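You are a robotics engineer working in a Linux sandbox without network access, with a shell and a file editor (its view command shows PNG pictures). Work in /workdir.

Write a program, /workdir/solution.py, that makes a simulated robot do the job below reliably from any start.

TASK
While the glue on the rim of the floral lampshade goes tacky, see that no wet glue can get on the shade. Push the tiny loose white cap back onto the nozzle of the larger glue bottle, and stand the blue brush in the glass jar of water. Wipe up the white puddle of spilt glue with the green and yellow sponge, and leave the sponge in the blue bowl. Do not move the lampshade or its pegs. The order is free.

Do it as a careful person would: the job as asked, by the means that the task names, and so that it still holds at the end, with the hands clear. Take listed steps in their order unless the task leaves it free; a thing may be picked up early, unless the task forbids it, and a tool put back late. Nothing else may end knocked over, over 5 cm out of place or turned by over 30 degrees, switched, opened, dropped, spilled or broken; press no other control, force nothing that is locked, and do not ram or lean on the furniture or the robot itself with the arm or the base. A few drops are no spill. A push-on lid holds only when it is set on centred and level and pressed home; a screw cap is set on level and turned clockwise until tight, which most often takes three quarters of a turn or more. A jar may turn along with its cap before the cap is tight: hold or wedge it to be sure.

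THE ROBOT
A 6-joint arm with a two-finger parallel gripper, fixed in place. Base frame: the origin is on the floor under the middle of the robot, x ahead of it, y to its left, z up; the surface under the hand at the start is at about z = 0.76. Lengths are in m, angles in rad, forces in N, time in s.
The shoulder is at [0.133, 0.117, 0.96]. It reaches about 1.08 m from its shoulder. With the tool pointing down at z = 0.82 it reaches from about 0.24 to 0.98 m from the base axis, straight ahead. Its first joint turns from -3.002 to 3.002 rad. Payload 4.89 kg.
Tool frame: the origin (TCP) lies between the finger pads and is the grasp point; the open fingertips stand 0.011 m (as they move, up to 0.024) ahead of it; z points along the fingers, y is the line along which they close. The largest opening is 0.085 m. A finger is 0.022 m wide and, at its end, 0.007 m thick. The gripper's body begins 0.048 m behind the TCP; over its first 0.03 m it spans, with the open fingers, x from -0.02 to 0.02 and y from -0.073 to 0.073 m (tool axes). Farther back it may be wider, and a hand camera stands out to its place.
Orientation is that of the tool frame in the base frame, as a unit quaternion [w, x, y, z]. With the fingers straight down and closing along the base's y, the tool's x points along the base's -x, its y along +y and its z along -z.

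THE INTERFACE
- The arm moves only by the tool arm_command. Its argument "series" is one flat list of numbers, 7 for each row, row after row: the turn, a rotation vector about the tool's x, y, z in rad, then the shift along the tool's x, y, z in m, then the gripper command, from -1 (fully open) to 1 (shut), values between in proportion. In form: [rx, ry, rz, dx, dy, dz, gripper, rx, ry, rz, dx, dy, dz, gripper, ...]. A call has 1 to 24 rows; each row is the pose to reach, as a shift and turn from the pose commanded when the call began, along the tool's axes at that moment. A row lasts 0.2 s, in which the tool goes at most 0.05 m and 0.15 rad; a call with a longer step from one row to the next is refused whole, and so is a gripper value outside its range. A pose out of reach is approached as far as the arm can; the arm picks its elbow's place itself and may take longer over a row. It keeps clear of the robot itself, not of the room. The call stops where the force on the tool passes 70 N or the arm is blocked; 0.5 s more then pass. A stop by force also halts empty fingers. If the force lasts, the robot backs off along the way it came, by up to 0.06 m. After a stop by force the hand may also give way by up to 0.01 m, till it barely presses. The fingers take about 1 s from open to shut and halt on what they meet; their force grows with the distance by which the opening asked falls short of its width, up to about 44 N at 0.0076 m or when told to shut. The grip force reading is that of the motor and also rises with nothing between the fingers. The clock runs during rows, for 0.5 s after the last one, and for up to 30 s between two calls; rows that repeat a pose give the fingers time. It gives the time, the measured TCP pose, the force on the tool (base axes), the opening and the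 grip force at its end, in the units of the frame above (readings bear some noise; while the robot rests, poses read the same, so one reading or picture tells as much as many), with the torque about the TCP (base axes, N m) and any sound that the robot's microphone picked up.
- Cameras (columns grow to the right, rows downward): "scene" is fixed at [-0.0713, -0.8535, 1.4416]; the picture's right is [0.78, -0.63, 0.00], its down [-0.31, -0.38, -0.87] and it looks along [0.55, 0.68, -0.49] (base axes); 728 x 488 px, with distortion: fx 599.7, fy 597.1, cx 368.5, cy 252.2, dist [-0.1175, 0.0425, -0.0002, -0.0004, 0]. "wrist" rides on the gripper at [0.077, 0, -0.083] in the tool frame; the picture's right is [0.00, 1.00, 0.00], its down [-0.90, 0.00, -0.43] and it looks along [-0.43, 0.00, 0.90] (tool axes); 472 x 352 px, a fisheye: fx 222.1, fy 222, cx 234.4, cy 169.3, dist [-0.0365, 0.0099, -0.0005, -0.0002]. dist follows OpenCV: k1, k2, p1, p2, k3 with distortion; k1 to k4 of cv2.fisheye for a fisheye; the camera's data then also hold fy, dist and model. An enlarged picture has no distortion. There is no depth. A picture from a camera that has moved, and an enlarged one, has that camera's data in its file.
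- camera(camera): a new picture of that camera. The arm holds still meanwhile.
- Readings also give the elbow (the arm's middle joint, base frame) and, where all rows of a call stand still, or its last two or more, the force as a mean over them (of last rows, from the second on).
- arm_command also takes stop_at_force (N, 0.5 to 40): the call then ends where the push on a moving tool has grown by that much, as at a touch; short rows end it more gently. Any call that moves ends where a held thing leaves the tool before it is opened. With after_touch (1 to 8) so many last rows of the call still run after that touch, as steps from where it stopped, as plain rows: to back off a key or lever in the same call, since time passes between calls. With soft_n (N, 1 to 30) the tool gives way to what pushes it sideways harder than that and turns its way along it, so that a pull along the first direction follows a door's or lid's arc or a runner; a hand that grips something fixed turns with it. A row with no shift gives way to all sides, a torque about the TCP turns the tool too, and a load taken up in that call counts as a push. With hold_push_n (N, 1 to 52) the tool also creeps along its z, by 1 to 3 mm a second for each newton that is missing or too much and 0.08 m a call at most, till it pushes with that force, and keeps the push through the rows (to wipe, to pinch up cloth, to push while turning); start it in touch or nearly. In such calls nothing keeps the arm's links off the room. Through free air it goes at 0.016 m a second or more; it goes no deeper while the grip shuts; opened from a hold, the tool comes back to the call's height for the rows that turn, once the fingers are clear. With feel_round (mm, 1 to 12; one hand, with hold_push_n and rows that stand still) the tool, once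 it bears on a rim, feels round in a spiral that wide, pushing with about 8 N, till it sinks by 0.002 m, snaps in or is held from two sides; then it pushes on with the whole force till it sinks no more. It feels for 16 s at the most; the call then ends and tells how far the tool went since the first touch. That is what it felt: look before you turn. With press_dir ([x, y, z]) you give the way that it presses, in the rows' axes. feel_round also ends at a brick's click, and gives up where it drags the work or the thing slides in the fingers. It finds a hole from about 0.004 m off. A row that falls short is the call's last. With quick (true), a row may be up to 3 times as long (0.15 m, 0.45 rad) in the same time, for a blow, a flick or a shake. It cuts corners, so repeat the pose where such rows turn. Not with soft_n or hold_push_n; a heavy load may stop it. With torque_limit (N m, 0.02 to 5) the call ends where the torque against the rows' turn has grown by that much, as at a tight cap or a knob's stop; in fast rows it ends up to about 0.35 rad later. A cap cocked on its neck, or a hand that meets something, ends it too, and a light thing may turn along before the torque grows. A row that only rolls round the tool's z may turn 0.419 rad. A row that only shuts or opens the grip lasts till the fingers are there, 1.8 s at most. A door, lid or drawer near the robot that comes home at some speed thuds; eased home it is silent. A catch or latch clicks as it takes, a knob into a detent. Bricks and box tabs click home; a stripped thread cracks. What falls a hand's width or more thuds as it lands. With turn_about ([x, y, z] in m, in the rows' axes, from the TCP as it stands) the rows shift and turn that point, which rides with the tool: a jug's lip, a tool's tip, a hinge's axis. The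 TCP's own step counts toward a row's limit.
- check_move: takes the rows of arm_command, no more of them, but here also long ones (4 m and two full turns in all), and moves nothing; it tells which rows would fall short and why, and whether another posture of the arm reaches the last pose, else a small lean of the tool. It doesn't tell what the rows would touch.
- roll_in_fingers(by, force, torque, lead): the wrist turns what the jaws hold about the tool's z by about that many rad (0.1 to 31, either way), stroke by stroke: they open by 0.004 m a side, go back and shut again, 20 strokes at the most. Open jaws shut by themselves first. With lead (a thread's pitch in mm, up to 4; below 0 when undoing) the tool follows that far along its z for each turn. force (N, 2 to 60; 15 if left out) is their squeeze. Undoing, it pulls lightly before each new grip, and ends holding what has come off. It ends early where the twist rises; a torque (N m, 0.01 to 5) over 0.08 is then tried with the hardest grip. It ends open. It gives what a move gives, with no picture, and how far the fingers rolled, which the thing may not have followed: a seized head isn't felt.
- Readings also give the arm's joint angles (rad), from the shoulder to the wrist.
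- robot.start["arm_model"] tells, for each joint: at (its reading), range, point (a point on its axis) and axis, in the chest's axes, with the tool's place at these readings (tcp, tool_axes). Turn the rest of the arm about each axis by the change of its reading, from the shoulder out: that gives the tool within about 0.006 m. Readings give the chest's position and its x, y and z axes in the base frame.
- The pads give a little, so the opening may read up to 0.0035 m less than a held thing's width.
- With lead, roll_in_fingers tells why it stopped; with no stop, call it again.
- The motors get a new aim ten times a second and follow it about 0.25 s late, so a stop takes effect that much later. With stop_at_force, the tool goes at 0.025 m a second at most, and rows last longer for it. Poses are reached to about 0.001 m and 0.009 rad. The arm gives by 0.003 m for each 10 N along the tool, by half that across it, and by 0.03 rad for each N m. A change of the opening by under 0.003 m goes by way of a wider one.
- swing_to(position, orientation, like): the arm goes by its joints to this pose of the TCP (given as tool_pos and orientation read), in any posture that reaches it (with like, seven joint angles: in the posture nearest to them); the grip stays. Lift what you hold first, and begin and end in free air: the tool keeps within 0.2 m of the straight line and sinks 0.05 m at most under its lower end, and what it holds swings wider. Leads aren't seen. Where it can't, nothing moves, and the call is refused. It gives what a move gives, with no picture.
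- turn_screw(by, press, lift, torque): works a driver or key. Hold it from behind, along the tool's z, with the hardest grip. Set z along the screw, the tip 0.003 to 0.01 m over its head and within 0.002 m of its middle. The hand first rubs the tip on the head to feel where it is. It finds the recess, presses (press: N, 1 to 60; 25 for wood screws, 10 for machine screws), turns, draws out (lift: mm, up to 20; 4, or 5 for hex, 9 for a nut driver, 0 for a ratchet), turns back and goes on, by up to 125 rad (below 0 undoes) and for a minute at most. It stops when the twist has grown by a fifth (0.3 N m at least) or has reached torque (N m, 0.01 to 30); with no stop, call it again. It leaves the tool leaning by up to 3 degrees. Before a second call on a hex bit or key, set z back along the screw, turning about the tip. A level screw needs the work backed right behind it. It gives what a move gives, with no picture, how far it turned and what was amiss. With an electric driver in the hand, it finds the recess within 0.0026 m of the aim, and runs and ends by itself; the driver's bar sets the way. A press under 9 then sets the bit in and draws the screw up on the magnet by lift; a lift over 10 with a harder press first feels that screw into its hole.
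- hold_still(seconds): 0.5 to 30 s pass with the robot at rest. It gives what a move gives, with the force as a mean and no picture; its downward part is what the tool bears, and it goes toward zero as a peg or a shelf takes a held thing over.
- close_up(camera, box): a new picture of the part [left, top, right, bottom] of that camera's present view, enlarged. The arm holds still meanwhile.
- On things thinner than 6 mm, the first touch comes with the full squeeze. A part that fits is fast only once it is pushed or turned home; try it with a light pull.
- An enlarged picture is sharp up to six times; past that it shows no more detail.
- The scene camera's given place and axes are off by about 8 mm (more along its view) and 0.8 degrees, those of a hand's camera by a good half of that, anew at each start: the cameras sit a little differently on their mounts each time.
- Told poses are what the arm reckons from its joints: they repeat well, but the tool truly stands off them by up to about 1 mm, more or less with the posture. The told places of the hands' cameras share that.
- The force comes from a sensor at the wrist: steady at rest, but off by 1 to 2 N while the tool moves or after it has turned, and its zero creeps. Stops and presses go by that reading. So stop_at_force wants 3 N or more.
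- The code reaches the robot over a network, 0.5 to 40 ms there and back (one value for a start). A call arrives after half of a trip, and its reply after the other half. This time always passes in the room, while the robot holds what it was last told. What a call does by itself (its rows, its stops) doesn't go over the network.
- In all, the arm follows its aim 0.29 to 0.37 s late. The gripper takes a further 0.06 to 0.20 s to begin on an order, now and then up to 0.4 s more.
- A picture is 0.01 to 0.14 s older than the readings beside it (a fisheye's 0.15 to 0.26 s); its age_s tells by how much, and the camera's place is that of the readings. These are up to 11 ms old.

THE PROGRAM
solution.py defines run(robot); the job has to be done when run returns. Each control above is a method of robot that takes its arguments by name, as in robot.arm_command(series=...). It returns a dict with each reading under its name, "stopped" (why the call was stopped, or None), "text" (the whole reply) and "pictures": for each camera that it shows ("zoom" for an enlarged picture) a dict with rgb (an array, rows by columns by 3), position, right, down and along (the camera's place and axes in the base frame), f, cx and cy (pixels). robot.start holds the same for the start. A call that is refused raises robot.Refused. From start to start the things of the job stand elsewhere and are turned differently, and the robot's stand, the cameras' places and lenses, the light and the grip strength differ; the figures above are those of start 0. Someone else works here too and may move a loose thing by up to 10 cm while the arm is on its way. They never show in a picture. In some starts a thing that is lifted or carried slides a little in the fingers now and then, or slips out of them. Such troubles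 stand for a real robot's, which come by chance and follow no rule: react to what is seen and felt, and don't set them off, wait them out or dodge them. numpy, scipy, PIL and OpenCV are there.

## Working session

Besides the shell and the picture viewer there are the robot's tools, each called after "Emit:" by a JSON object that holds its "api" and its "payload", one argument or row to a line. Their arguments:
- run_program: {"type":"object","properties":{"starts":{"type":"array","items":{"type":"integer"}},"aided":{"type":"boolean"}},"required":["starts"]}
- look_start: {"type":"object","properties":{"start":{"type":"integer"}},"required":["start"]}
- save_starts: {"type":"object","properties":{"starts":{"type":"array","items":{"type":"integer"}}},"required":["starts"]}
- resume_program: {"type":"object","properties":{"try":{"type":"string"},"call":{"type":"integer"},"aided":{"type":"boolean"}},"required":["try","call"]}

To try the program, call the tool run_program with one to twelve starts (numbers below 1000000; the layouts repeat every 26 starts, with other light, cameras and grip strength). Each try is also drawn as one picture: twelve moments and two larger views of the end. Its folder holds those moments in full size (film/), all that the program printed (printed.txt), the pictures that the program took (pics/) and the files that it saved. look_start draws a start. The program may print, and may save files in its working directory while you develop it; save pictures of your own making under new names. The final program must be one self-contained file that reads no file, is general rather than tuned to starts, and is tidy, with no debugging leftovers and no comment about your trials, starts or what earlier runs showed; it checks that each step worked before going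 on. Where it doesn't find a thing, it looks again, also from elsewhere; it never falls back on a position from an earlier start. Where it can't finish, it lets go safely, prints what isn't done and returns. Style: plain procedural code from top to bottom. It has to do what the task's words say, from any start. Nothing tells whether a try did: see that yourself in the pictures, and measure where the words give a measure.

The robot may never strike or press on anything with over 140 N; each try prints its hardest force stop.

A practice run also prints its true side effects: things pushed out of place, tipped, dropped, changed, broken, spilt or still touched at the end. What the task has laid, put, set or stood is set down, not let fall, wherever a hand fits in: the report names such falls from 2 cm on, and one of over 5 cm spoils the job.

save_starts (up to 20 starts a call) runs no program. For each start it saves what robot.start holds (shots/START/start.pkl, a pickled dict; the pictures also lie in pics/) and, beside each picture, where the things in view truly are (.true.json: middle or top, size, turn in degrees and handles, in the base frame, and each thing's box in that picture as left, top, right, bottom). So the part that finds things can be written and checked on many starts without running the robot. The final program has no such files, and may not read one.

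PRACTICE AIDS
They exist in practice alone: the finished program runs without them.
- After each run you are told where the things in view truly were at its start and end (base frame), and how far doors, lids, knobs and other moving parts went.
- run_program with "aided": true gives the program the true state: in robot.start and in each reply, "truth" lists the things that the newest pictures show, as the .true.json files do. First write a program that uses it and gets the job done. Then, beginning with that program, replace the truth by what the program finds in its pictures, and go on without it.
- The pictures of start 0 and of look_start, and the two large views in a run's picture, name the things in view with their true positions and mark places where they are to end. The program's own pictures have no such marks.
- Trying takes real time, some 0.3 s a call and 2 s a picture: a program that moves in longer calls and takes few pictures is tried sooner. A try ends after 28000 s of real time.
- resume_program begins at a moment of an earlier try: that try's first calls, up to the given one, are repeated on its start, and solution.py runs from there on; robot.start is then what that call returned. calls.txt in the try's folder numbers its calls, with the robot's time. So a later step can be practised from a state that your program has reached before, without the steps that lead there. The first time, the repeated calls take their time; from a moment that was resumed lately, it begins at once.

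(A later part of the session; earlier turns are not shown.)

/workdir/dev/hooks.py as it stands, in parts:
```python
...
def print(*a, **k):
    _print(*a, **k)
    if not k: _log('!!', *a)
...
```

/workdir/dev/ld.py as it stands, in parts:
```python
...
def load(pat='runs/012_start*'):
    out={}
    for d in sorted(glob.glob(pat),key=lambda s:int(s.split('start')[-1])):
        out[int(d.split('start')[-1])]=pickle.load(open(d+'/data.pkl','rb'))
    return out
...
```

View /tmp/a.png

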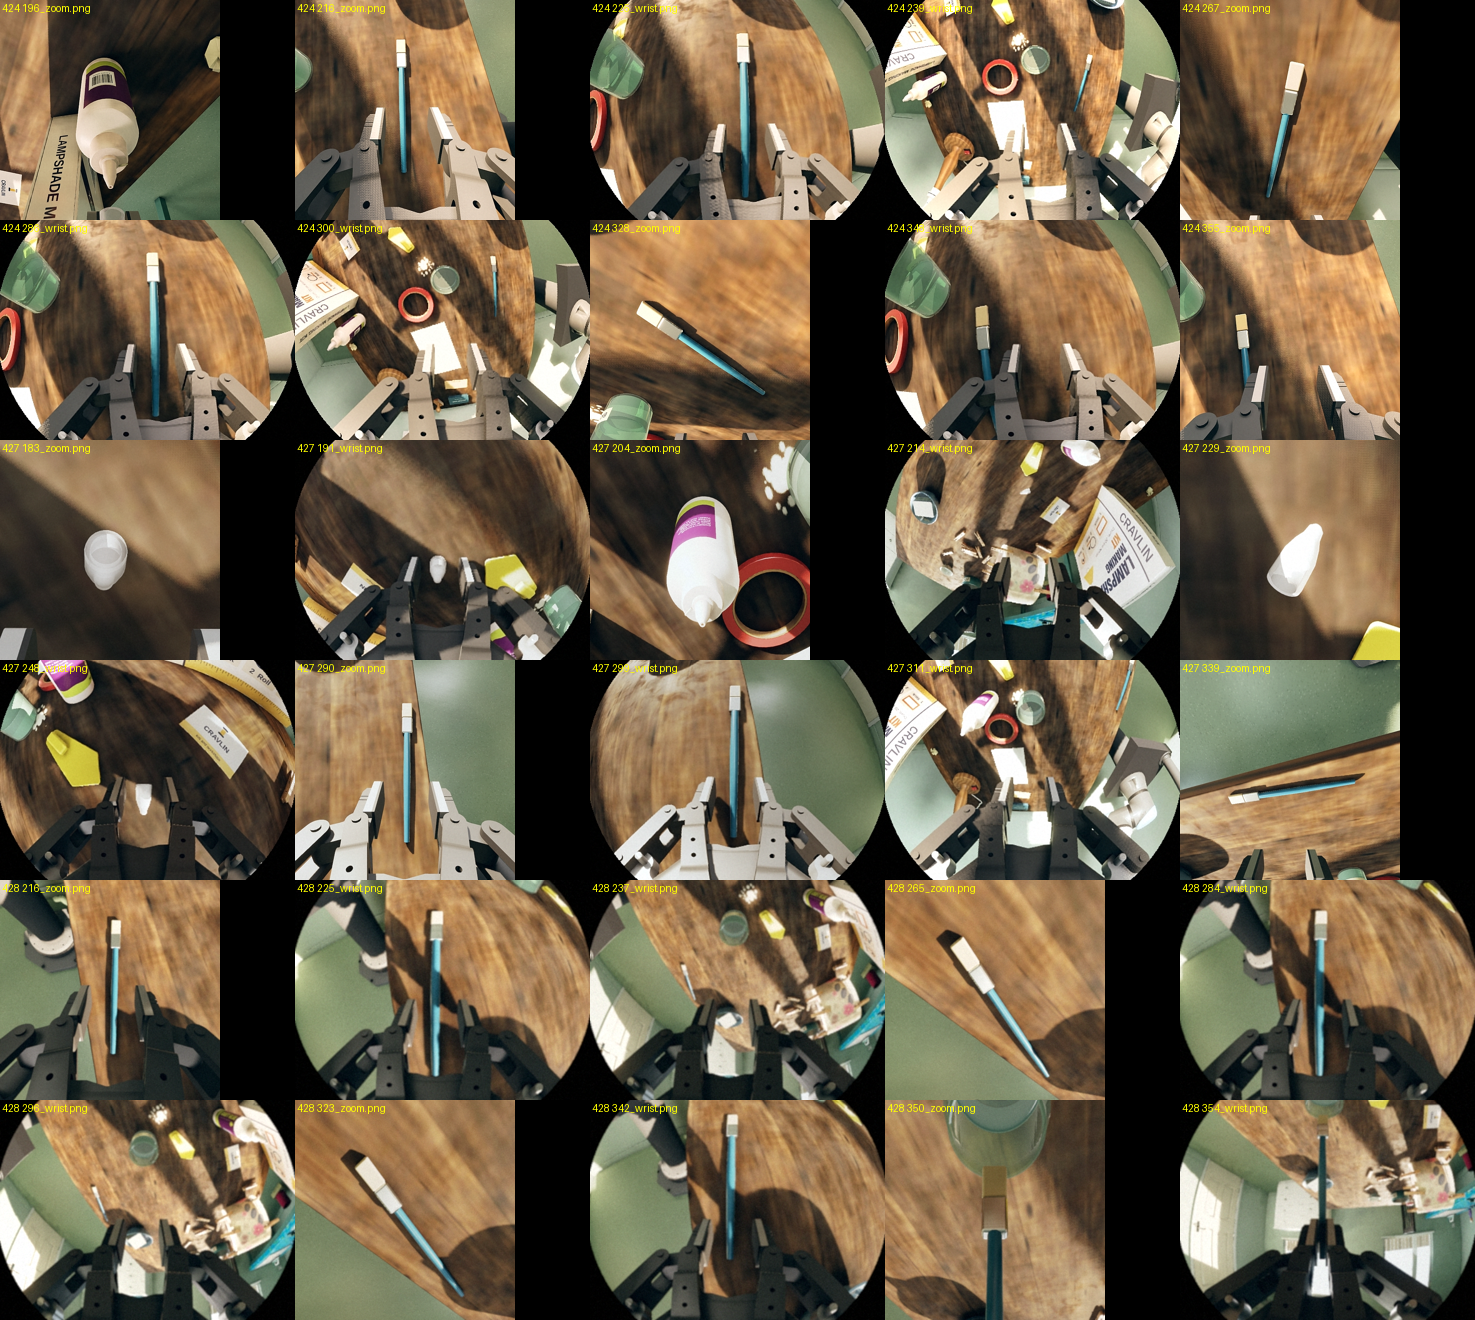

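```bash
cd /workdir && sed -n 1,66p solution.py; sed -n 196,245p solution.py; sed -n 914,975p solution.py; sed -n 1099,1166p solution.py
```

```text
"""Clears wet glue away from a lampshade: wipes up the puddle, caps the bottle and stands the brush in water.

A pose is (x, y, z, yaw, tilt): the fingers point down at tilt 0, and a positive tilt raises the hand camera.
A thing is known by its foot ('at') and its axis; the brush's foot is the tip of its bristles.
"""
from contextlib import suppress

import cv2
import numpy as np
from scipy import ndimage
from scipy.optimize import least_squares, minimize
from scipy.spatial import cKDTree
from scipy.spatial.transform import Rotation

TABLE = 0.76
WALL = 0.31
MIDDLE = (0.55, -0.33)
AREA = (0.12, 1.12, -1.05, 0.25)
WOOD = np.array([130, 102, 68])
UP = np.array([0.0, 0.0, 1.0])
WIDE = 0.085
EYE = np.array([0.077, 0.0, -0.083])
YAWS = np.radians(np.arange(-270, 181, 15))

# The hand's stops on its round over the table: x, y, yaw, tilt.
ROUND = [(0.60, -0.17, 0.0, 0.0), (0.56, -0.10, 0.4, -0.8), (0.40, -0.14, 0.0, 0.0), (0.38, -0.38, 0.0, 0.0),
         (0.36, -0.66, 0.0, 0.0), (0.55, -0.58, 0.0, 0.0), (0.62, -0.52, -0.4, -0.5), (0.68, -0.36, 0.0, -0.5),
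         (0.76, -0.22, -0.5, -0.5), (0.77, -0.08, -1.0, -0.3), (0.68, -0.16, 0.7, -0.8), (0.69, -0.39, -0.4, 0.0),
         (0.56, -0.36, 1.2, 0.0), (0.50, -0.46, -1.9, 0.0)]

# Profiles of the round things: height above the foot, radius.
SHAPES = {'bowl': [(0, 0.045), (0.025, 0.060), (0.046, 0.068)],
          'jar': [(0, 0.029), (0.004, 0.0325), (0.0735, 0.033), (0.080, 0.030), (0.090, 0.030)],
          'bottle': [(0, 0.024), (0.0055, 0.0265), (0.124, 0.0265), (0.136, 0.014), (0.138, 0.0145), (0.1535, 0.0145),
                     (0.154, 0.007), (0.160, 0.007), (0.181, 0.002)],
          'cap': [(0, 0.0077), (0.014, 0.0072), (0.026, 0.0035), (0.029, 0.002)],
          'brush': [(0, 0.0065), (0.043, 0.0068), (0.0485, 0.004), (0.130, 0.004), (0.185, 0.0028)]}

# Discs of colour by which round things are spotted: tint, height, radius, weight.
DISCS = {'bowl': [('blue', 0.044, 0.066, 0.4), ('pale', 0.044, 0.066, 0.6)],
         'jar': [('glass', 0.005, 0.032, 0.5), ('glass', 0.085, 0.032, 0.5)],
         'bottle': [('pale', 0.120, 0.025, 0.3), ('pale', 0.150, 0.014, 0.3), ('magenta', 0.060, 0.026, 0.2),
                    ('pale', 0.005, 0.026, 0.2)],
         'cap': [('pale', 0.008, 0.007, 0.5), ('pale', 0.014, 0.007, 0.5)]}

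GOOD_FIT = {'bowl': 0.5, 'jar': 0.42, 'bottle': 0.38, 'cap': 0.48, 'brush': 0.55}
FERRULE = 0.047
RESTS = {'cap': 0.0075, 'brush': 0.004}
PINCHED_AT = {'cap': (0.008,), 'brush': (0.128, 0.115, 0.142, 0.165, 0.08)}
RAISED_BY = {'cap': 0.045, 'brush': 0.11}
MAY_LEAN = {'cap': 0.02, 'brush': 0.18}

state = {}
things = {}


class Setback(Exception):
    """A step did not work; the message says which."""


class NoRoom(Setback):
    """The hand cannot get to any of the poses that would do."""


# ---------------------------------------------------------------- the hand and the arm

            turns[i] -= 2 * np.pi * unit(turns[i])
    shifts = (poses[:, :3] - state['pose'][:3]) @ state['frame']
    return np.c_[turns, shifts, np.full(len(poses), 1 - 2 * state['opening'] / WIDE)].ravel().tolist()


def slipped():
    """Whether the thing that the hand took has left its fingers."""
    held, reply = state['held'], state['reply']
    return bool(held) and (reply['grip_width'] < held['least'] or reply['gripper_force'] < 2)


def follow(robot, poses, **options):
    """Runs through the poses, one to a row; returns why it stopped early, or None."""
    for first in range(0, len(poses), 24):
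        part = poses[first:first + 24]
        reply = note(robot.arm_command(series=rows(part), **options))
        if slipped():
            note(robot.hold_still(seconds=0.5))  # a grip that has only given a little closes again
        if reply['stopped'] or slipped() or np.linalg.norm(reply['tool_pos'] - part[-1, :3]) > 0.02:
            state['pose'] = part[np.argmin(np.linalg.norm(part[:, :3] - reply['tool_pos'], axis=1))]
            note(robot.hold_still(seconds=0.5))
            state['pose'], state['frame'] = measured()
            return 'the thing has left the fingers' if slipped() else reply['stopped'] or 'the pose is out of reach'
        state['pose'], state['frame'] = part[-1], axes(part[-1])
    return None


def move(robot, pose, step=0.04):
    stopped = follow(robot, line(state['pose'], pose, step))
    if stopped:
        raise Setback(f'a move ended early: {stopped}')


def touch(robot, pose, force, step=0.004):
    """Goes slowly towards the pose; tells whether it met something with this force on the way."""
    stopped = follow(robot, line(state['pose'], pose, step), stop_at_force=force)
    if stopped and 'force' not in stopped:
        raise Setback(f'a move ended early: {stopped}')
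    return bool(stopped)


def set_fingers(robot, opening):
    """Opens or shuts the fingers; gives the width at which they came to rest."""
    if opening != state['opening']:
        state['opening'] = opening
        follow(robot, state['pose'][None])
    return state['reply']['grip_width']


# ---------------------------------------------------------------- the hand camera
def branches(axis):
    """All the yaws at which the fingers close across this axis."""
    yaws = np.arctan2(axis[1], axis[0]) + np.pi * np.arange(-2, 3)
    return yaws[(yaws > YAWS[0]) & (yaws < YAWS[-1])]


def in_hand(thing, pose):
    """The thing's foot and axis in the tool frame, once the fingers have centred it."""
    at, axis = (thing['at'] - pose[:3]) @ axes(pose), thing['axis'] @ axes(pose)
    return {'at': at * (1, 0, 1), 'axis': axis if abs(axis[1]) > 0.7 else unit(axis * (1, 0, 1))}


def lowest(tilt):
    """The height of the TCP at which the shut fingertips just clear the table."""
    return TABLE + 0.001 + 0.024 * np.cos(tilt) + 0.011 * np.abs(np.sin(tilt))


def destination(name):
    """Where the foot of the cap or of the brush is to end, and the thing that takes it."""
    holder, height = ('bottle', 0.159) if name == 'cap' else ('jar', 0.005)
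    return things[holder]['at'] + height * UP, holder


def close_on(robot, name, opening, least, most):
    """Grips the thing and checks by the width and the squeeze that it is between the fingers."""
    confirm(robot, name, 0.012)
    if not least < set_fingers(robot, opening) < most or state['reply']['gripper_force'] < 2:
        raise Setback(f'the fingers missed the {name}')
    state['held'] = dict(in_hand(things.pop(name), measured()[0]), name=name, least=least, tilt=state['pose'][4])


def let_go(robot):
    """Opens the fingers and remembers where the thing has left them."""
    pose, frame = measured()
    name, place = state['held']['name'], pose[:3] + frame @ state['held']['at']
    state['held'], state['last'][name] = None, state['pose'][:3]
    if name == 'cap' and np.linalg.norm((place - things['bottle']['at'])[:2]) < 0.015:
        things['cap'] = {'at': destination('cap')[0], 'axis': UP}
    set_fingers(robot, max(state['reply']['grip_width'] + 0.022, 0.03))


def set_down(robot):
    """Lowers what the hand holds till it rests, lets it go and rises again."""
    above = state['pose']
    touch(robot, np.r_[above[:2], lowest(above[4]), above[3:]], 3)
    let_go(robot)
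    move(robot, above, 0.02)


def set_aside(robot):
    """Sets what the hand holds down on the barest part of the table."""
    held = state['held']
    tilt = np.arctan(held['axis'][2] / held['axis'][0]) if held['name'] == 'brush' else held['tilt']
    poses = combinations(np.arange(0.40, 0.62, 0.025), np.arange(-0.7, -0.1, 0.025), [lowest(tilt) + 0.02], YAWS[::2], [tilt])
    load = poses[:, None, :3] + load_spheres()[:, :3] @ np.swapaxes(axes(poses), 1, 2)
    room = np.minimum(busy_places().query(load[..., :2])[0].min(axis=1), 0.12)
    travel(robot, shifted(choose(robot, poses, rate(poses, tool_spheres(), [], 0.05) - 100 * room, 0.05), 0.05 * UP))
    set_down(robot)


# ---------------------------------------------------------------- the puddle and the sponge

def deliveries(name, held):
    """The poses that stand the thing, so held, upright where it is to go, and their costs.

    With its camera raised the hand would hide the place.
    """
    place, holder = destination(name)
    upright = np.arctan2(held['axis'][0], -held['axis'][2])
    tilt = np.clip(upright, -1.42, 1.42)
    poses, lean = pose_for(place, held['at'], YAWS, tilt), abs(upright - tilt)
    if held['axis'][1] or lean > MAY_LEAN[name]:
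        return poses, np.full(len(poses), np.inf)
    room = rate(poses, hand_spheres(0.03), [name] + [holder] * (name == 'cap'), RAISED_BY[name])
    return poses, room + 10 * max(tilt, 0) + 30 * lean


def plan_delivery(robot, lift):
    return choose(robot, *deliveries(state['held']['name'], state['held']), lift)


def pinches(name):
    """The poses in which the fingers can pinch the cap or the brush, and their costs. A lying cap also goes by its ends."""
    thing = things[name]
    if stands(thing):
        yaw, tilt = combinations(YAWS, np.radians(np.arange(-30, 31, 10))).T
        poses = pose_for(thing['at'], (0, 0, 0.018), yaw, tilt)
        poses[:, 2] = lowest(tilt) + 0.002
        return poses, 3 * np.abs(tilt)
    yaws, tilts = branches(thing['axis']), np.radians([-50, -40, -30, -20, -10, 10, 20, 30, 40, 50])
    ways = combinations(yaws, (0, -0.2, 0.2), tilts, PINCHED_AT[name], [-0.009])
    if name == 'cap':
        ways = np.vstack([ways, combinations(yaws, (1.4, 1.57, 1.74), (-0.26, -0.17, 0.17, 0.26), [0.0145], [0.006])])
    yaw, askew, tilt, along, edge = ways.T
    place = thing['at'] + np.outer(along, thing['axis'])
    poses = pose_for(place, np.outer(np.sign(tilt) * edge, (1, 0, 0)) + (0, 0, 0.022), yaw + askew, tilt)
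    poses[:, 2] = lowest(tilt) + np.maximum(place[:, 2] - TABLE - RESTS[name] - 0.004, 0)
    return poses, 3 * np.abs(tilt - 0.7) + 30 * np.abs(along - PINCHED_AT[name][0]) + 10 * np.abs(np.sin(2 * askew))


def plan_pinch(robot, name, lift):
    """A grasp that leaves room for the hand both here and where the thing is to go.

    Failing that, any grasp will do by which the thing can be taken out into the open.
    """
    poses, costs = pinches(name)
    costs += rate(poses, hand_spheres(state['opening']), [name], lift)
    later = {}
    for i in np.flatnonzero(np.isfinite(costs)):
        held = in_hand(things[name], poses[i])
        kind = tuple(np.round(np.r_[held['at'] / 0.002, held['axis'] / 0.05]))
        if kind not in later:
            later[kind] = min(deliveries(name, held)[1].min(), 50)
        costs[i] += later[kind]
    return choose(robot, poses, costs, lift)


def pinch(robot, name, least, most):
    set_fingers(robot, 0.036)
    pose = hover_over(robot, name, lambda robot, lift: plan_pinch(robot, name, lift), 0.07)
    above, below, step = (0.03, 0, 0.004) if stands(things[name]) else (0.016, 0.005, 0.002)
    move(robot, shifted(pose, above * UP))
    if touch(robot, shifted(pose, -below * UP), 4, step):
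        if state['pose'][2] > pose[2] + 0.003:
            raise Setback(f'the fingers met something on their way down round the {name}')
        pose[2] = state['pose'][2] + 0.001
    move(robot, pose)
    close_on(robot, name, 0.0, least, most)
    move(robot, shifted(pose, 0.06 * UP), 0.03)
```

```bash
cd /workdir && python3 - <<'E'
import json,numpy as np
for s,ps in ((424,(225,286,348,403)),(427,(299,359)),(428,(225,284,342))):
    for p in ps:
        j=json.load(open(f'runs/049_start{s}/pics/{p}_wrist.json'))
        r,d,a=[np.array(j[k]) for k in('right','down','along')]
        Rc=np.c_[r,d,a]; M=np.array([[0,1,0],[-.9,0,-.43],[-.43,0,.9]]).T; M/=np.linalg.norm(M,axis=0)
        R=Rc@M.T; tcp=np.array(j['position'])-R@[.077,0,-.083]
        print(s,p,tcp.round(4),'z',R[:,2].round(2))
E
sed -n 196,210p runs/049_start424/calls.txt | tr '\n' ';'; echo; sed -n 253,266p runs/049_start424/calls.txt | tr '\n' ';'; echo; grep -n "" runs/049_start428/calls.txt | sed -n 195,208p | cut -d: -f2 | tr '\n' ';'; ls dev; cat dev/build.sh
python3 - <<'E'
from PIL import Image
a='/workdir/runs/049_start424/'
ims=[]
for f in ('film/00_0s.png','film/11_507s.png'):
    im=Image.open(a+f); print(im.size); s=im.size[0]/728
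    ims.append(im.crop([int(v*s) for v in (490,60,560,170)]).resize((420,660),Image.LANCZOS))
for f,b in (('pics/239_wrist.png',(10,100,100,180)),('pics/300_wrist.png',(35,135,125,215))):
    ims.append(Image.open(a+f).crop(b).resize((450,400),Image.LANCZOS))
out=Image.new('RGB',(1290,800))
out.paste(ims[0],(0,0));out.paste(ims[1],(420,0));out.paste(ims[2],(840,0));out.paste(ims[3],(840,400));out.save('/tmp/a.png')
E
```

```text
424 225 [ 0.4466 -0.1305  0.7849] z [-0.08 -0.64 -0.77]
424 286 [ 0.4619 -0.1161  0.7847] z [-0.11 -0.63 -0.77]
424 348 [ 0.4669 -0.1303  0.7847] z [-0.09 -0.64 -0.76]
424 403 [ 0.5169 -0.0662  0.7847] z [ 0.01 -0.65 -0.76]
427 299 [ 0.293  -0.3661  0.7848] z [-0.07 -0.64 -0.77]
427 359 [ 0.2934 -0.3357  0.7847] z [-0.06 -0.64 -0.77]
428 225 [ 0.3017 -0.5535  0.7849] z [ 0.15  0.63 -0.76]
428 284 [ 0.3003 -0.5637  0.785 ] z [ 0.16  0.62 -0.76]
428 342 [ 0.2989 -0.608   0.785 ] z [ 0.12  0.63 -0.77]
196 264.9 s arm_command;197 265.9 s hold_still;198 265.9 s camera;199 267.6 s arm_command;200 268.6 s arm_command;201 268.7 s check_move;202 270.5 s arm_command;203 271.6 s hold_still;204 272.6 s hold_still;205 274.1 s hold_still;206 275.5 s arm_command;207 276.3 s arm_command;208 276.4 s check_move;209 278.2 s arm_command;210 279.2 s hold_still;
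253 328.2 s arm_command;254 329.2 s hold_still;255 329.2 s camera;256 331.0 s arm_command;257 332.0 s arm_command;258 332.1 s check_move;259 334.1 s arm_command;260 335.1 s hold_still;261 336.1 s hold_still;262 337.6 s hold_still;263 339.1 s arm_command;264 339.9 s arm_command;265 339.9 s check_move;266 341.8 s arm_command;
195 261.8 s hold_still;196 262.7 s arm_command;197 263.7 s hold_still;198 263.7 s camera;199 265.4 s arm_command;200 266.5 s arm_command;201 267.5 s hold_still;202 268.6 s hold_still;203 270.1 s hold_still;204 271.6 s arm_command;205 272.5 s arm_command;206 272.6 s check_move;207 275.2 s arm_command;208 276.3 s hold_still;NOTES.md
all26.txt
base.py
bench.py
bench2.py
build.sh
edit.py
ends.py
env.py
faults.py
final_045.py
final_047.py
fromfilm.py
heldbrush.pkl
hooks.py
known0.pkl
known1.pkl
lay.py
layouts.txt
ld.py
lg.sh
m.png
mapplot.py
margins0.pkl
margins1.pkl
mont.py
mounts.pkl
p_brush.png
p_cap.png
p_jar.png
prof.py
sheet.py
sheet_a.png
sheet_b.png
sheet_c.png
src_019
src_021
src_028
src_029b
src_032
t1.py
t10.py
t11.py
t12.py
t13.py
t14.py
t15.py
t16.py
t17.py
t18.py
t19.py
t2.py
t20.py
t21.py
t22.py
t23.py
t24.py
t25.py
t26.py
t27.py
t28.py
t29.py
t3.py
t30.py
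t31.py
t32.py
t33.py
t34.py
t35.py
t36.py
t37.py
t38.py
t39.py
t4.py
t40.py
t41.py
t42.py
t43.py
t44.py
t45.py
t46.py
t47.py
t48.py
t49.py
t5.py
t50.py
t51.py
t52.py
t53.py
t54.py
t55.py
t56.py
t57.py
t58.py
t59.py
t6.py
t7.py
t8.py
t9.py
t9b.py
vis.py
x_collect.py
#!/bin/bash
# dev/build.sh [final]
cd /workdir
cat src/*.py > solution.py
[ "$1" = final ] || cat dev/hooks.py >> solution.py
python3 -m py_compile solution.py && wc -l solution.py
(640, 400)
(640, 400)
```

View /tmp/a.png

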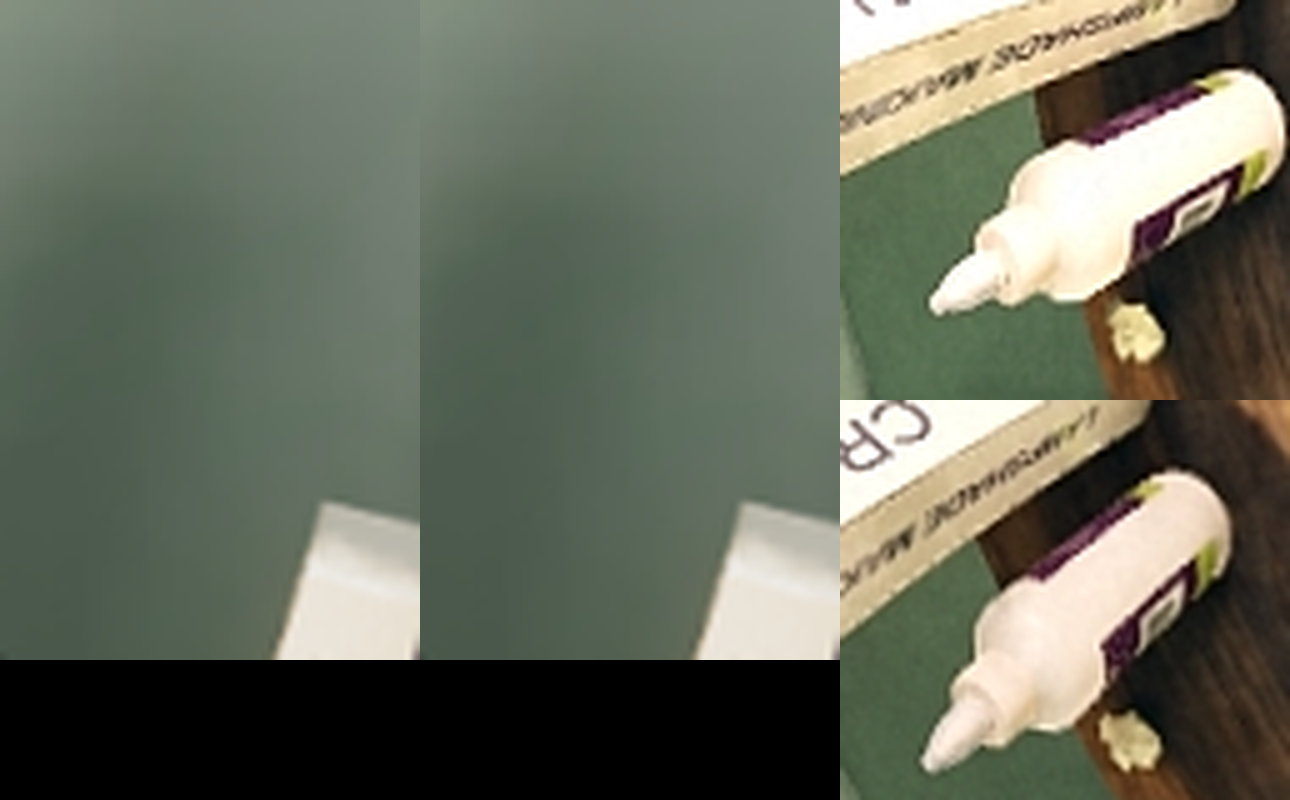

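```bash
cd /workdir; for d in runs/04[4-9]_start4*; do n=$(grep -c "left the fingers" $d/printed.txt); echo -n "${d#runs/}:$n "; done
```

```text
045_start400:0 045_start401:0 045_start402:0 045_start403:0 045_start404:0 045_start405:0 046_start406:0 046_start407:0 046_start408:0 046_start409:0 046_start410:0 046_start411:0 047_start412:1 047_start413:0 047_start414:0 047_start415:0 047_start416:0 047_start417:0 048_start418:0 048_start419:0 048_start420:0 048_start421:0 048_start422:1 048_start423:0 049_start424:2 049_start425:0 049_start426:0 049_start427:2 049_start428:2 049_start429:0 049_start430:0 
```

Emit:
{"api": "run_program", "payload": {
  "starts": [431,432,433,434,435,436,437]
}}

```text
start 431: the program ran to its end; ended at 315 s after 232 calls; force stops 0; side effects: none; picture: runs/050_start431/film.png
truly, at the start (base frame, m): glue nozzle middle [0.771, -0.423, 0.919], turned 42.0 degrees; glue brush middle [0.382, -0.216, 0.764], turned -160.0 degrees; brush jar middle [0.56, -0.32, 0.805], turned -90.0 degrees; sponge middle [0.57, -0.53, 0.776]; water bowl middle [0.367, -0.562, 0.783], turned 53.0 degrees; double-sided tape roll middle [0.65, -0.23, 0.766], turned -90.0 degrees; lining panel middle [0.635, -0.05, 0.76], turned -86.0 degrees; tucking tool middle [0.636, -0.432, 0.765], turned -65.0 degrees; light bulb middle [0.865, 0.05, 1.087], turned -90.0 degrees
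truly, at the end (base frame, m): glue nozzle middle [0.771, -0.424, 0.919], turned 42.0 degrees; glue brush middle [0.558, -0.32, 0.858], turned 15.0 degrees; brush jar middle [0.56, -0.32, 0.805], turned -90.0 degrees; sponge middle [0.368, -0.563, 0.79]; water bowl middle [0.367, -0.562, 0.783], turned 53.0 degrees; nozzle cap middle [0.771, -0.424, 0.934], turned -105.0 degrees; large glue bottle middle [0.771, -0.424, 0.834], turned 42.0 degrees; tucking tool middle [0.636, -0.432, 0.765], turned -65.0 degrees; double-sided tape roll middle [0.65, -0.23, 0.766], turned -90.0 degrees
truly, parts that move: peg lever turns from 0 (shut) to 15 (open) degrees: 7.3 at the start, 7.3 to 7.3 on the way, 7.3 at the end; peg lever turns from 0 (shut) to 15 (open) degrees: 7.3 at the start, 7.3 to 7.3 on the way, 7.3 at the end; peg lever turns from 0 (shut) to 15 (open) degrees: 7.3 at the start, 7.3 to 7.3 on the way, 7.3 at the end; kit box lid turns from 0 (shut) to 170 (open) degrees: 0 at the start, 0 to 0 on the way, 0 at the end; peg lever turns from 0 (shut) to 15 (open) degrees: 7.3 at the start, 7.3 to 7.3 on the way, 7.3 at the end; lamp switch turns from -11 (shut) to 11 (open) degrees: -11 at the start, -11 to -11 on the way, -11 at the end; peg lever turns from 0 (shut) to 15 (open) degrees: -0 at the start, -0 to -0 on the way, -0 at the end; peg lever turns from 0 (shut) to 15 (open) degrees: -0 at the start, -0 to -0 on the way, -0 at the end
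All done.

start 432: the program ran to its end; ended at 303 s after 230 calls; force stops 0; side effects: none; picture: runs/050_start432/film.png
truly, at the start (base frame, m): glue nozzle middle [0.715, -0.534, 0.919], turned 172.0 degrees; glue brush middle [0.413, -0.244, 0.764], turned -70.0 degrees; brush jar middle [0.56, -0.27, 0.805], turned -90.0 degrees; sponge middle [0.57, -0.48, 0.776]; water bowl middle [0.364, -0.602, 0.783], turned -102.0 degrees; double-sided tape roll middle [0.65, -0.18, 0.766], turned -90.0 degrees; tucking tool middle [0.636, -0.382, 0.765], turned -65.0 degrees; nozzle cap middle [0.7, -0.45, 0.774], turned -90.0 degrees; lining panel middle [0.635, 0.0, 0.76], turned -86.0 degrees
truly, at the end (base frame, m): glue nozzle middle [0.714, -0.531, 0.919], turned 173.0 degrees; glue brush middle [0.566, -0.293, 0.855], turned 105.0 degrees; brush jar middle [0.56, -0.27, 0.805], turned -90.0 degrees; sponge middle [0.365, -0.604, 0.79]; water bowl middle [0.364, -0.602, 0.783], turned -102.0 degrees; nozzle cap middle [0.714, -0.531, 0.934], turned -85.0 degrees; tucking tool middle [0.636, -0.382, 0.765], turned -65.0 degrees; large glue bottle middle [0.714, -0.531, 0.834], turned 173.0 degrees; double-sided tape roll middle [0.65, -0.18, 0.766], turned -90.0 degrees; clothes peg middle [0.757, -0.639, 0.91], turned 17.0 degrees; kit box lid middle [0.922, -0.389, 0.914], turned to 0.0 degrees (shut 0.0, open 170.0)
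truly, parts that move: kit box lid turns from 0 (shut) to 170 (open) degrees: 0 at the start, 0 to 0 on the way, 0 at the end; peg lever turns from 0 (shut) to 15 (open) degrees: 7.3 at the start, 7.3 to 7.3 on the way, 7.3 at the end; peg lever turns from 0 (shut) to 15 (open) degrees: 7.3 at the start, 7.3 to 7.3 on the way, 7.3 at the end; peg lever turns from 0 (shut) to 15 (open) degrees: 7.3 at the start, 7.3 to 7.3 on the way, 7.3 at the end; peg lever turns from 0 (shut) to 15 (open) degrees: 7.3 at the start, 7.3 to 7.3 on the way, 7.3 at the end; lamp switch turns from -11 (shut) to 11 (open) degrees: -11 at the start, -11 to -11 on the way, -11 at the end; peg lever turns from 0 (shut) to 15 (open) degrees: 7.3 at the start, 7.3 to 7.3 on the way, 7.3 at the end; peg lever turns from 0 (shut) to 15 (open) degrees: -0 at the start, -0 to -0 on the way, -0 at the end
All done.

start 433: the program ran to its end; ended at 319 s after 238 calls; force stops 0; side effects: none; picture: runs/050_start433/film.png
truly, at the start (base frame, m): glue nozzle middle [0.816, -0.479, 0.919], turned -160.0 degrees; glue brush middle [0.442, -0.171, 0.764], turned 142.0 degrees; brush jar middle [0.592, -0.206, 0.805], turned 15.0 degrees; sponge middle [0.62, -0.43, 0.776]; water bowl middle [0.416, -0.74, 0.783], turned -7.0 degrees; tucking tool middle [0.686, -0.331, 0.765], turned -65.0 degrees
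truly, at the end (base frame, m): glue nozzle middle [0.816, -0.479, 0.919], turned -159.0 degrees; glue brush middle [0.582, -0.224, 0.846], turned 58.0 degrees; brush jar middle [0.592, -0.206, 0.805], turned 15.0 degrees; sponge middle [0.417, -0.741, 0.79]; water bowl middle [0.416, -0.74, 0.783], turned -7.0 degrees; nozzle cap middle [0.816, -0.479, 0.934], turned -78.0 degrees; tucking tool middle [0.686, -0.331, 0.765], turned -65.0 degrees; clothes peg middle [0.807, -0.589, 0.91], turned 17.0 degrees; peg lever middle [0.812, -0.594, 0.907], turned to 7.3 degrees (shut 0.0, open 15.0)
truly, parts that move: peg lever turns from 0 (shut) to 15 (open) degrees: 7.3 at the start, 7.3 to 7.3 on the way, 7.3 at the end; peg lever turns from 0 (shut) to 15 (open) degrees: 7.3 at the start, 7.3 to 7.3 on the way, 7.3 at the end; peg lever turns from 0 (shut) to 15 (open) degrees: 7.3 at the start, 7.3 to 7.3 on the way, 7.3 at the end; peg lever turns from 0 (shut) to 15 (open) degrees: -0 at the start, -0 to -0 on the way, -0 at the end; peg lever turns from 0 (shut) to 15 (open) degrees: -0 at the start, -0 to -0 on the way, -0 at the end; kit box lid turns from 0 (shut) to 170 (open) degrees: 0 at the start, 0 to 0 on the way, 0 at the end; peg lever turns from 0 (shut) to 15 (open) degrees: 7.3 at the start, 7.3 to 7.3 on the way, 7.3 at the end; lamp switch turns from -11 (shut) to 11 (open) degrees: -11 at the start, -11 to -11 on the way, -11 at the end
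All done.

start 434: the program ran to its end; ended at 372 s after 281 calls; force stops 0; side effects: none; picture: runs/050_start434/film.png
truly, at the start (base frame, m): glue nozzle middle [0.724, -0.328, 0.919], turned 81.0 degrees; glue brush middle [0.393, -0.358, 0.764], turned 68.0 degrees; brush jar middle [0.56, -0.27, 0.805], turned -90.0 degrees; sponge middle [0.57, -0.48, 0.776]; water bowl middle [0.393, -0.626, 0.783], turned -20.0 degrees
truly, at the end (base frame, m): glue nozzle middle [0.724, -0.328, 0.919], turned 81.0 degrees; glue brush middle [0.561, -0.27, 0.858], turned -105.0 degrees; brush jar middle [0.56, -0.27, 0.805], turned -90.0 degrees; sponge middle [0.393, -0.628, 0.79]; water bowl middle [0.393, -0.626, 0.783], turned -20.0 degrees; nozzle cap middle [0.724, -0.328, 0.934], turned -103.0 degrees; large glue bottle middle [0.724, -0.328, 0.834], turned 81.0 degrees; tucking tool middle [0.636, -0.382, 0.765], turned -65.0 degrees; double-sided tape roll middle [0.65, -0.18, 0.766], turned -90.0 degrees; clothes peg middle [0.757, -0.639, 0.91], turned 17.0 degrees
truly, parts that move: kit box lid turns from 0 (shut) to 170 (open) degrees: 0 at the start, 0 to 0 on the way, 0 at the end; peg lever turns from 0 (shut) to 15 (open) degrees: 7.3 at the start, 7.3 to 7.3 on the way, 7.3 at the end; peg lever turns from 0 (shut) to 15 (open) degrees: 7.3 at the start, 7.3 to 7.3 on the way, 7.3 at the end; peg lever turns from 0 (shut) to 15 (open) degrees: 7.3 at the start, 7.3 to 7.3 on the way, 7.3 at the end; peg lever turns from 0 (shut) to 15 (open) degrees: 7.3 at the start, 7.3 to 7.3 on the way, 7.3 at the end; peg lever turns from 0 (shut) to 15 (open) degrees: -0 at the start, -0 to -0 on the way, -0 at the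 end; peg lever turns from 0 (shut) to 15 (open) degrees: -0 at the start, -0 to -0 on the way, -0 at the end; lamp switch turns from -11 (shut) to 11 (open) degrees: -11 at the start, -11 to -11 on the way, -11 at the end
Setback: the brush is not where it was
All done.

start 435: the program ran to its end; ended at 312 s after 230 calls; force stops 0; side effects: none; picture: runs/050_start435/film.png
truly, at the start (base frame, m): glue nozzle middle [0.72, -0.341, 0.919], turned -144.0 degrees; glue brush middle [0.333, -0.216, 0.764], turned 78.0 degrees; brush jar middle [0.51, -0.27, 0.805], turned -90.0 degrees; sponge middle [0.52, -0.48, 0.776]; water bowl middle [0.299, -0.775, 0.783], turned -43.0 degrees
truly, at the end (base frame, m): glue nozzle middle [0.721, -0.341, 0.919], turned -144.0 degrees; glue brush middle [0.51, -0.27, 0.858], turned -107.0 degrees; brush jar middle [0.51, -0.27, 0.805], turned -90.0 degrees; sponge middle [0.3, -0.776, 0.79]; water bowl middle [0.299, -0.775, 0.783], turned -43.0 degrees; nozzle cap middle [0.721, -0.341, 0.934], turned -90.0 degrees; large glue bottle middle [0.721, -0.341, 0.834], turned -144.0 degrees; tucking tool middle [0.586, -0.381, 0.765], turned -65.0 degrees; kit box lid middle [0.872, -0.389, 0.914], turned to 0.0 degrees (shut 0.0, open 170.0); double-sided tape roll middle [0.6, -0.18, 0.766], turned -90.0 degrees; clothes peg middle [0.707, -0.639, 0.91], turned 17.0 degrees; lampshade kit box middle [0.887, -0.37, 0.914], turned -52.0 degrees; peg lever middle [0.712, -0.644, 0.907], turned to 7.3 degrees (shut 0.0, open 15.0)
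truly, parts that move: kit box lid turns from 0 (shut) to 170 (open) degrees: 0 at the start, 0 to 0 on the way, 0 at the end; peg lever turns from 0 (shut) to 15 (open) degrees: 7.3 at the start, 7.3 to 7.3 on the way, 7.3 at the end; peg lever turns from 0 (shut) to 15 (open) degrees: 7.3 at the start, 7.3 to 7.3 on the way, 7.3 at the end; peg lever turns from 0 (shut) to 15 (open) degrees: 7.3 at the start, 7.3 to 7.3 on the way, 7.3 at the end; peg lever turns from 0 (shut) to 15 (open) degrees: 7.3 at the start, 7.3 to 7.3 on the way, 7.3 at the end; peg lever turns from 0 (shut) to 15 (open) degrees: 7.3 at the start, 7.3 to 7.3 on the way, 7.3 at the end; peg lever turns from 0 (shut) to 15 (open) degrees: -0 at the start, -0 to -0 on the way, -0 at the end; lamp switch turns from -11 (shut) to 11 (open) degrees: -11 at the start, -11 to -11 on the way, -11 at the end
All done.

start 436: the program ran to its end; ended at 401 s after 292 calls; force stops 0; side effects: none; picture: runs/050_start436/film.png
truly, at the start (base frame, m): glue nozzle middle [0.752, -0.356, 0.919], turned -79.0 degrees; glue brush middle [0.465, -0.296, 0.764], turned -72.0 degrees; brush jar middle [0.56, -0.27, 0.805], turned -90.0 degrees; sponge middle [0.547, -0.726, 0.776]; water bowl middle [0.454, -0.48, 0.783], turned -179.0 degrees; tucking tool middle [0.636, -0.381, 0.765], turned -65.0 degrees; nozzle cap middle [0.7, -0.45, 0.774], turned -90.0 degrees; large glue bottle middle [0.752, -0.356, 0.834], turned -79.0 degrees
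truly, at the end (base frame, m): glue nozzle middle [0.753, -0.355, 0.919], turned -79.0 degrees; glue brush middle [0.536, -0.272, 0.855], turned 6.0 degrees; brush jar middle [0.56, -0.27, 0.805], turned -90.0 degrees; sponge middle [0.448, -0.482, 0.792]; water bowl middle [0.454, -0.48, 0.783], turned -179.0 degrees; nozzle cap middle [0.753, -0.355, 0.934], turned -90.0 degrees; large glue bottle middle [0.753, -0.355, 0.834], turned -79.0 degrees; tucking tool middle [0.636, -0.381, 0.765], turned -65.0 degrees; double-sided tape roll middle [0.65, -0.18, 0.766], turned -90.0 degrees; clothes peg middle [0.757, -0.639, 0.91], turned 17.0 degrees; kit box lid middle [0.922, -0.389, 0.914], turned to 0.0 degrees (shut 0.0, open 170.0)
truly, parts that move: kit box lid turns from 0 (shut) to 170 (open) degrees: 0 at the start, 0 to 0 on the way, 0 at the end; peg lever turns from 0 (shut) to 15 (open) degrees: 7.3 at the start, 7.3 to 7.3 on the way, 7.3 at the end; peg lever turns from 0 (shut) to 15 (open) degrees: 7.3 at the start, 7.3 to 7.3 on the way, 7.3 at the end; peg lever turns from 0 (shut) to 15 (open) degrees: 7.3 at the start, 7.3 to 7.3 on the way, 7.3 at the end; peg lever turns from 0 (shut) to 15 (open) degrees: 7.3 at the start, 7.3 to 7.3 on the way, 7.3 at the end; peg lever turns from 0 (shut) to 15 (open) degrees: -0 at the start, -0 to -0 on the way, -0 at the end; lamp switch turns from -11 (shut) to 11 (open) degrees: -11 at the start, -11 to -11 on the way, -11 at the end; peg lever turns from 0 (shut) to 15 (open) degrees: 7.3 at the start, 7.3 to 7.3 on the way, 7.3 at the end
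Setback: a move ended early: the thing has left the fingers
All done.

start 437: the program ran to its end; ended at 1132 s after 1058 calls; force stops 0; side effects: sponge was laid on the spill, not wiped over it; picture: runs/050_start437/film.png
truly, at the start (base frame, m): glue nozzle middle [0.706, -0.335, 0.919], turned -68.0 degrees; glue brush middle [0.236, -0.259, 0.764], turned 108.0 degrees; brush jar middle [0.51, -0.27, 0.805], turned -90.0 degrees; sponge middle [0.52, -0.48, 0.776]; water bowl middle [0.32, -0.73, 0.783], turned -111.0 degrees
truly, at the end (base frame, m): glue nozzle middle [0.706, -0.335, 0.919], turned -68.0 degrees; glue brush middle [0.386, -0.378, 0.764], turned 151.0 degrees; brush jar middle [0.51, -0.27, 0.805], turned -90.0 degrees; sponge middle [0.319, -0.73, 0.79]; water bowl middle [0.32, -0.73, 0.783], turned -111.0 degrees; nozzle cap middle [0.706, -0.335, 0.934], turned -58.0 degrees; large glue bottle middle [0.706, -0.335, 0.834], turned -68.0 degrees; tucking tool middle [0.586, -0.382, 0.765], turned -65.0 degrees; kit box lid middle [0.872, -0.389, 0.914], turned to 0.0 degrees (shut 0.0, open 170.0); double-sided tape roll middle [0.6, -0.18, 0.766], turned -90.0 degrees; lampshade kit box middle [0.887, -0.371, 0.914], turned -52.0 degrees; clothes peg middle [0.707, -0.639, 0.91], turned 17.0 degrees; peg lever middle [0.712, -0.644, 0.907], turned to 7.3 degrees (shut 0.0, open 15.0)
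truly, parts that move: kit box lid turns from 0 (shut) to 170 (open) degrees: 0 at the start, 0 to 0 on the way, 0 at the end; peg lever turns from 0 (shut) to 15 (open) degrees: 7.3 at the start, 7.3 to 7.3 on the way, 7.3 at the end; peg lever turns from 0 (shut) to 15 (open) degrees: 7.3 at the start, 7.3 to 7.3 on the way, 7.3 at the end; peg lever turns from 0 (shut) to 15 (open) degrees: 7.3 at the start, 7.3 to 7.3 on the way, 7.3 at the end; peg lever turns from 0 (shut) to 15 (open) degrees: 7.3 at the start, 7.3 to 7.3 on the way, 7.3 at the end; peg lever turns from 0 (shut) to 15 (open) degrees: -0 at the start, -0 to -0 on the way, -0 at the end; lamp switch turns from -11 (shut) to 11 (open) degrees: -11 at the start, -11 to -11 on the way, -11 at the end; peg lever turns from 0 (shut) to 15 (open) degrees: -0 at the start, -0 to -0 on the way, -0 at the end
Setback: the puddle was not found
Setback: the puddle was not found
Setback: the puddle was not found
Setback: the puddle was not found
Setback: the puddle was not found
Setback: the puddle was not found
Setback: the puddle was not found
Setback: the puddle was not found
Setback: there is no room for the hand
Setback: there is no room for the hand
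Setback: there is no room for the hand
Setback: there is no room for the hand
Setback: there is no room for the hand
Setback: there is no room for the hand
Setback: there is no room for the hand
Setback: there is no room for the hand
Not done: wiping up the puddle, standing the brush in the jar
```

```bash
cd /workdir && cmp solution.py dev/final_047.py && echo same; ls src; ls runs/050_start437/pics | grep -c png
```

```text
same
a_head.py
b_geometry.py
c_motion.py
d_camera.py
e_depth.py
f_find.py
g_outline.py
h_spot.py
i_plan.py
j_look.py
k_jobs.py
313
```

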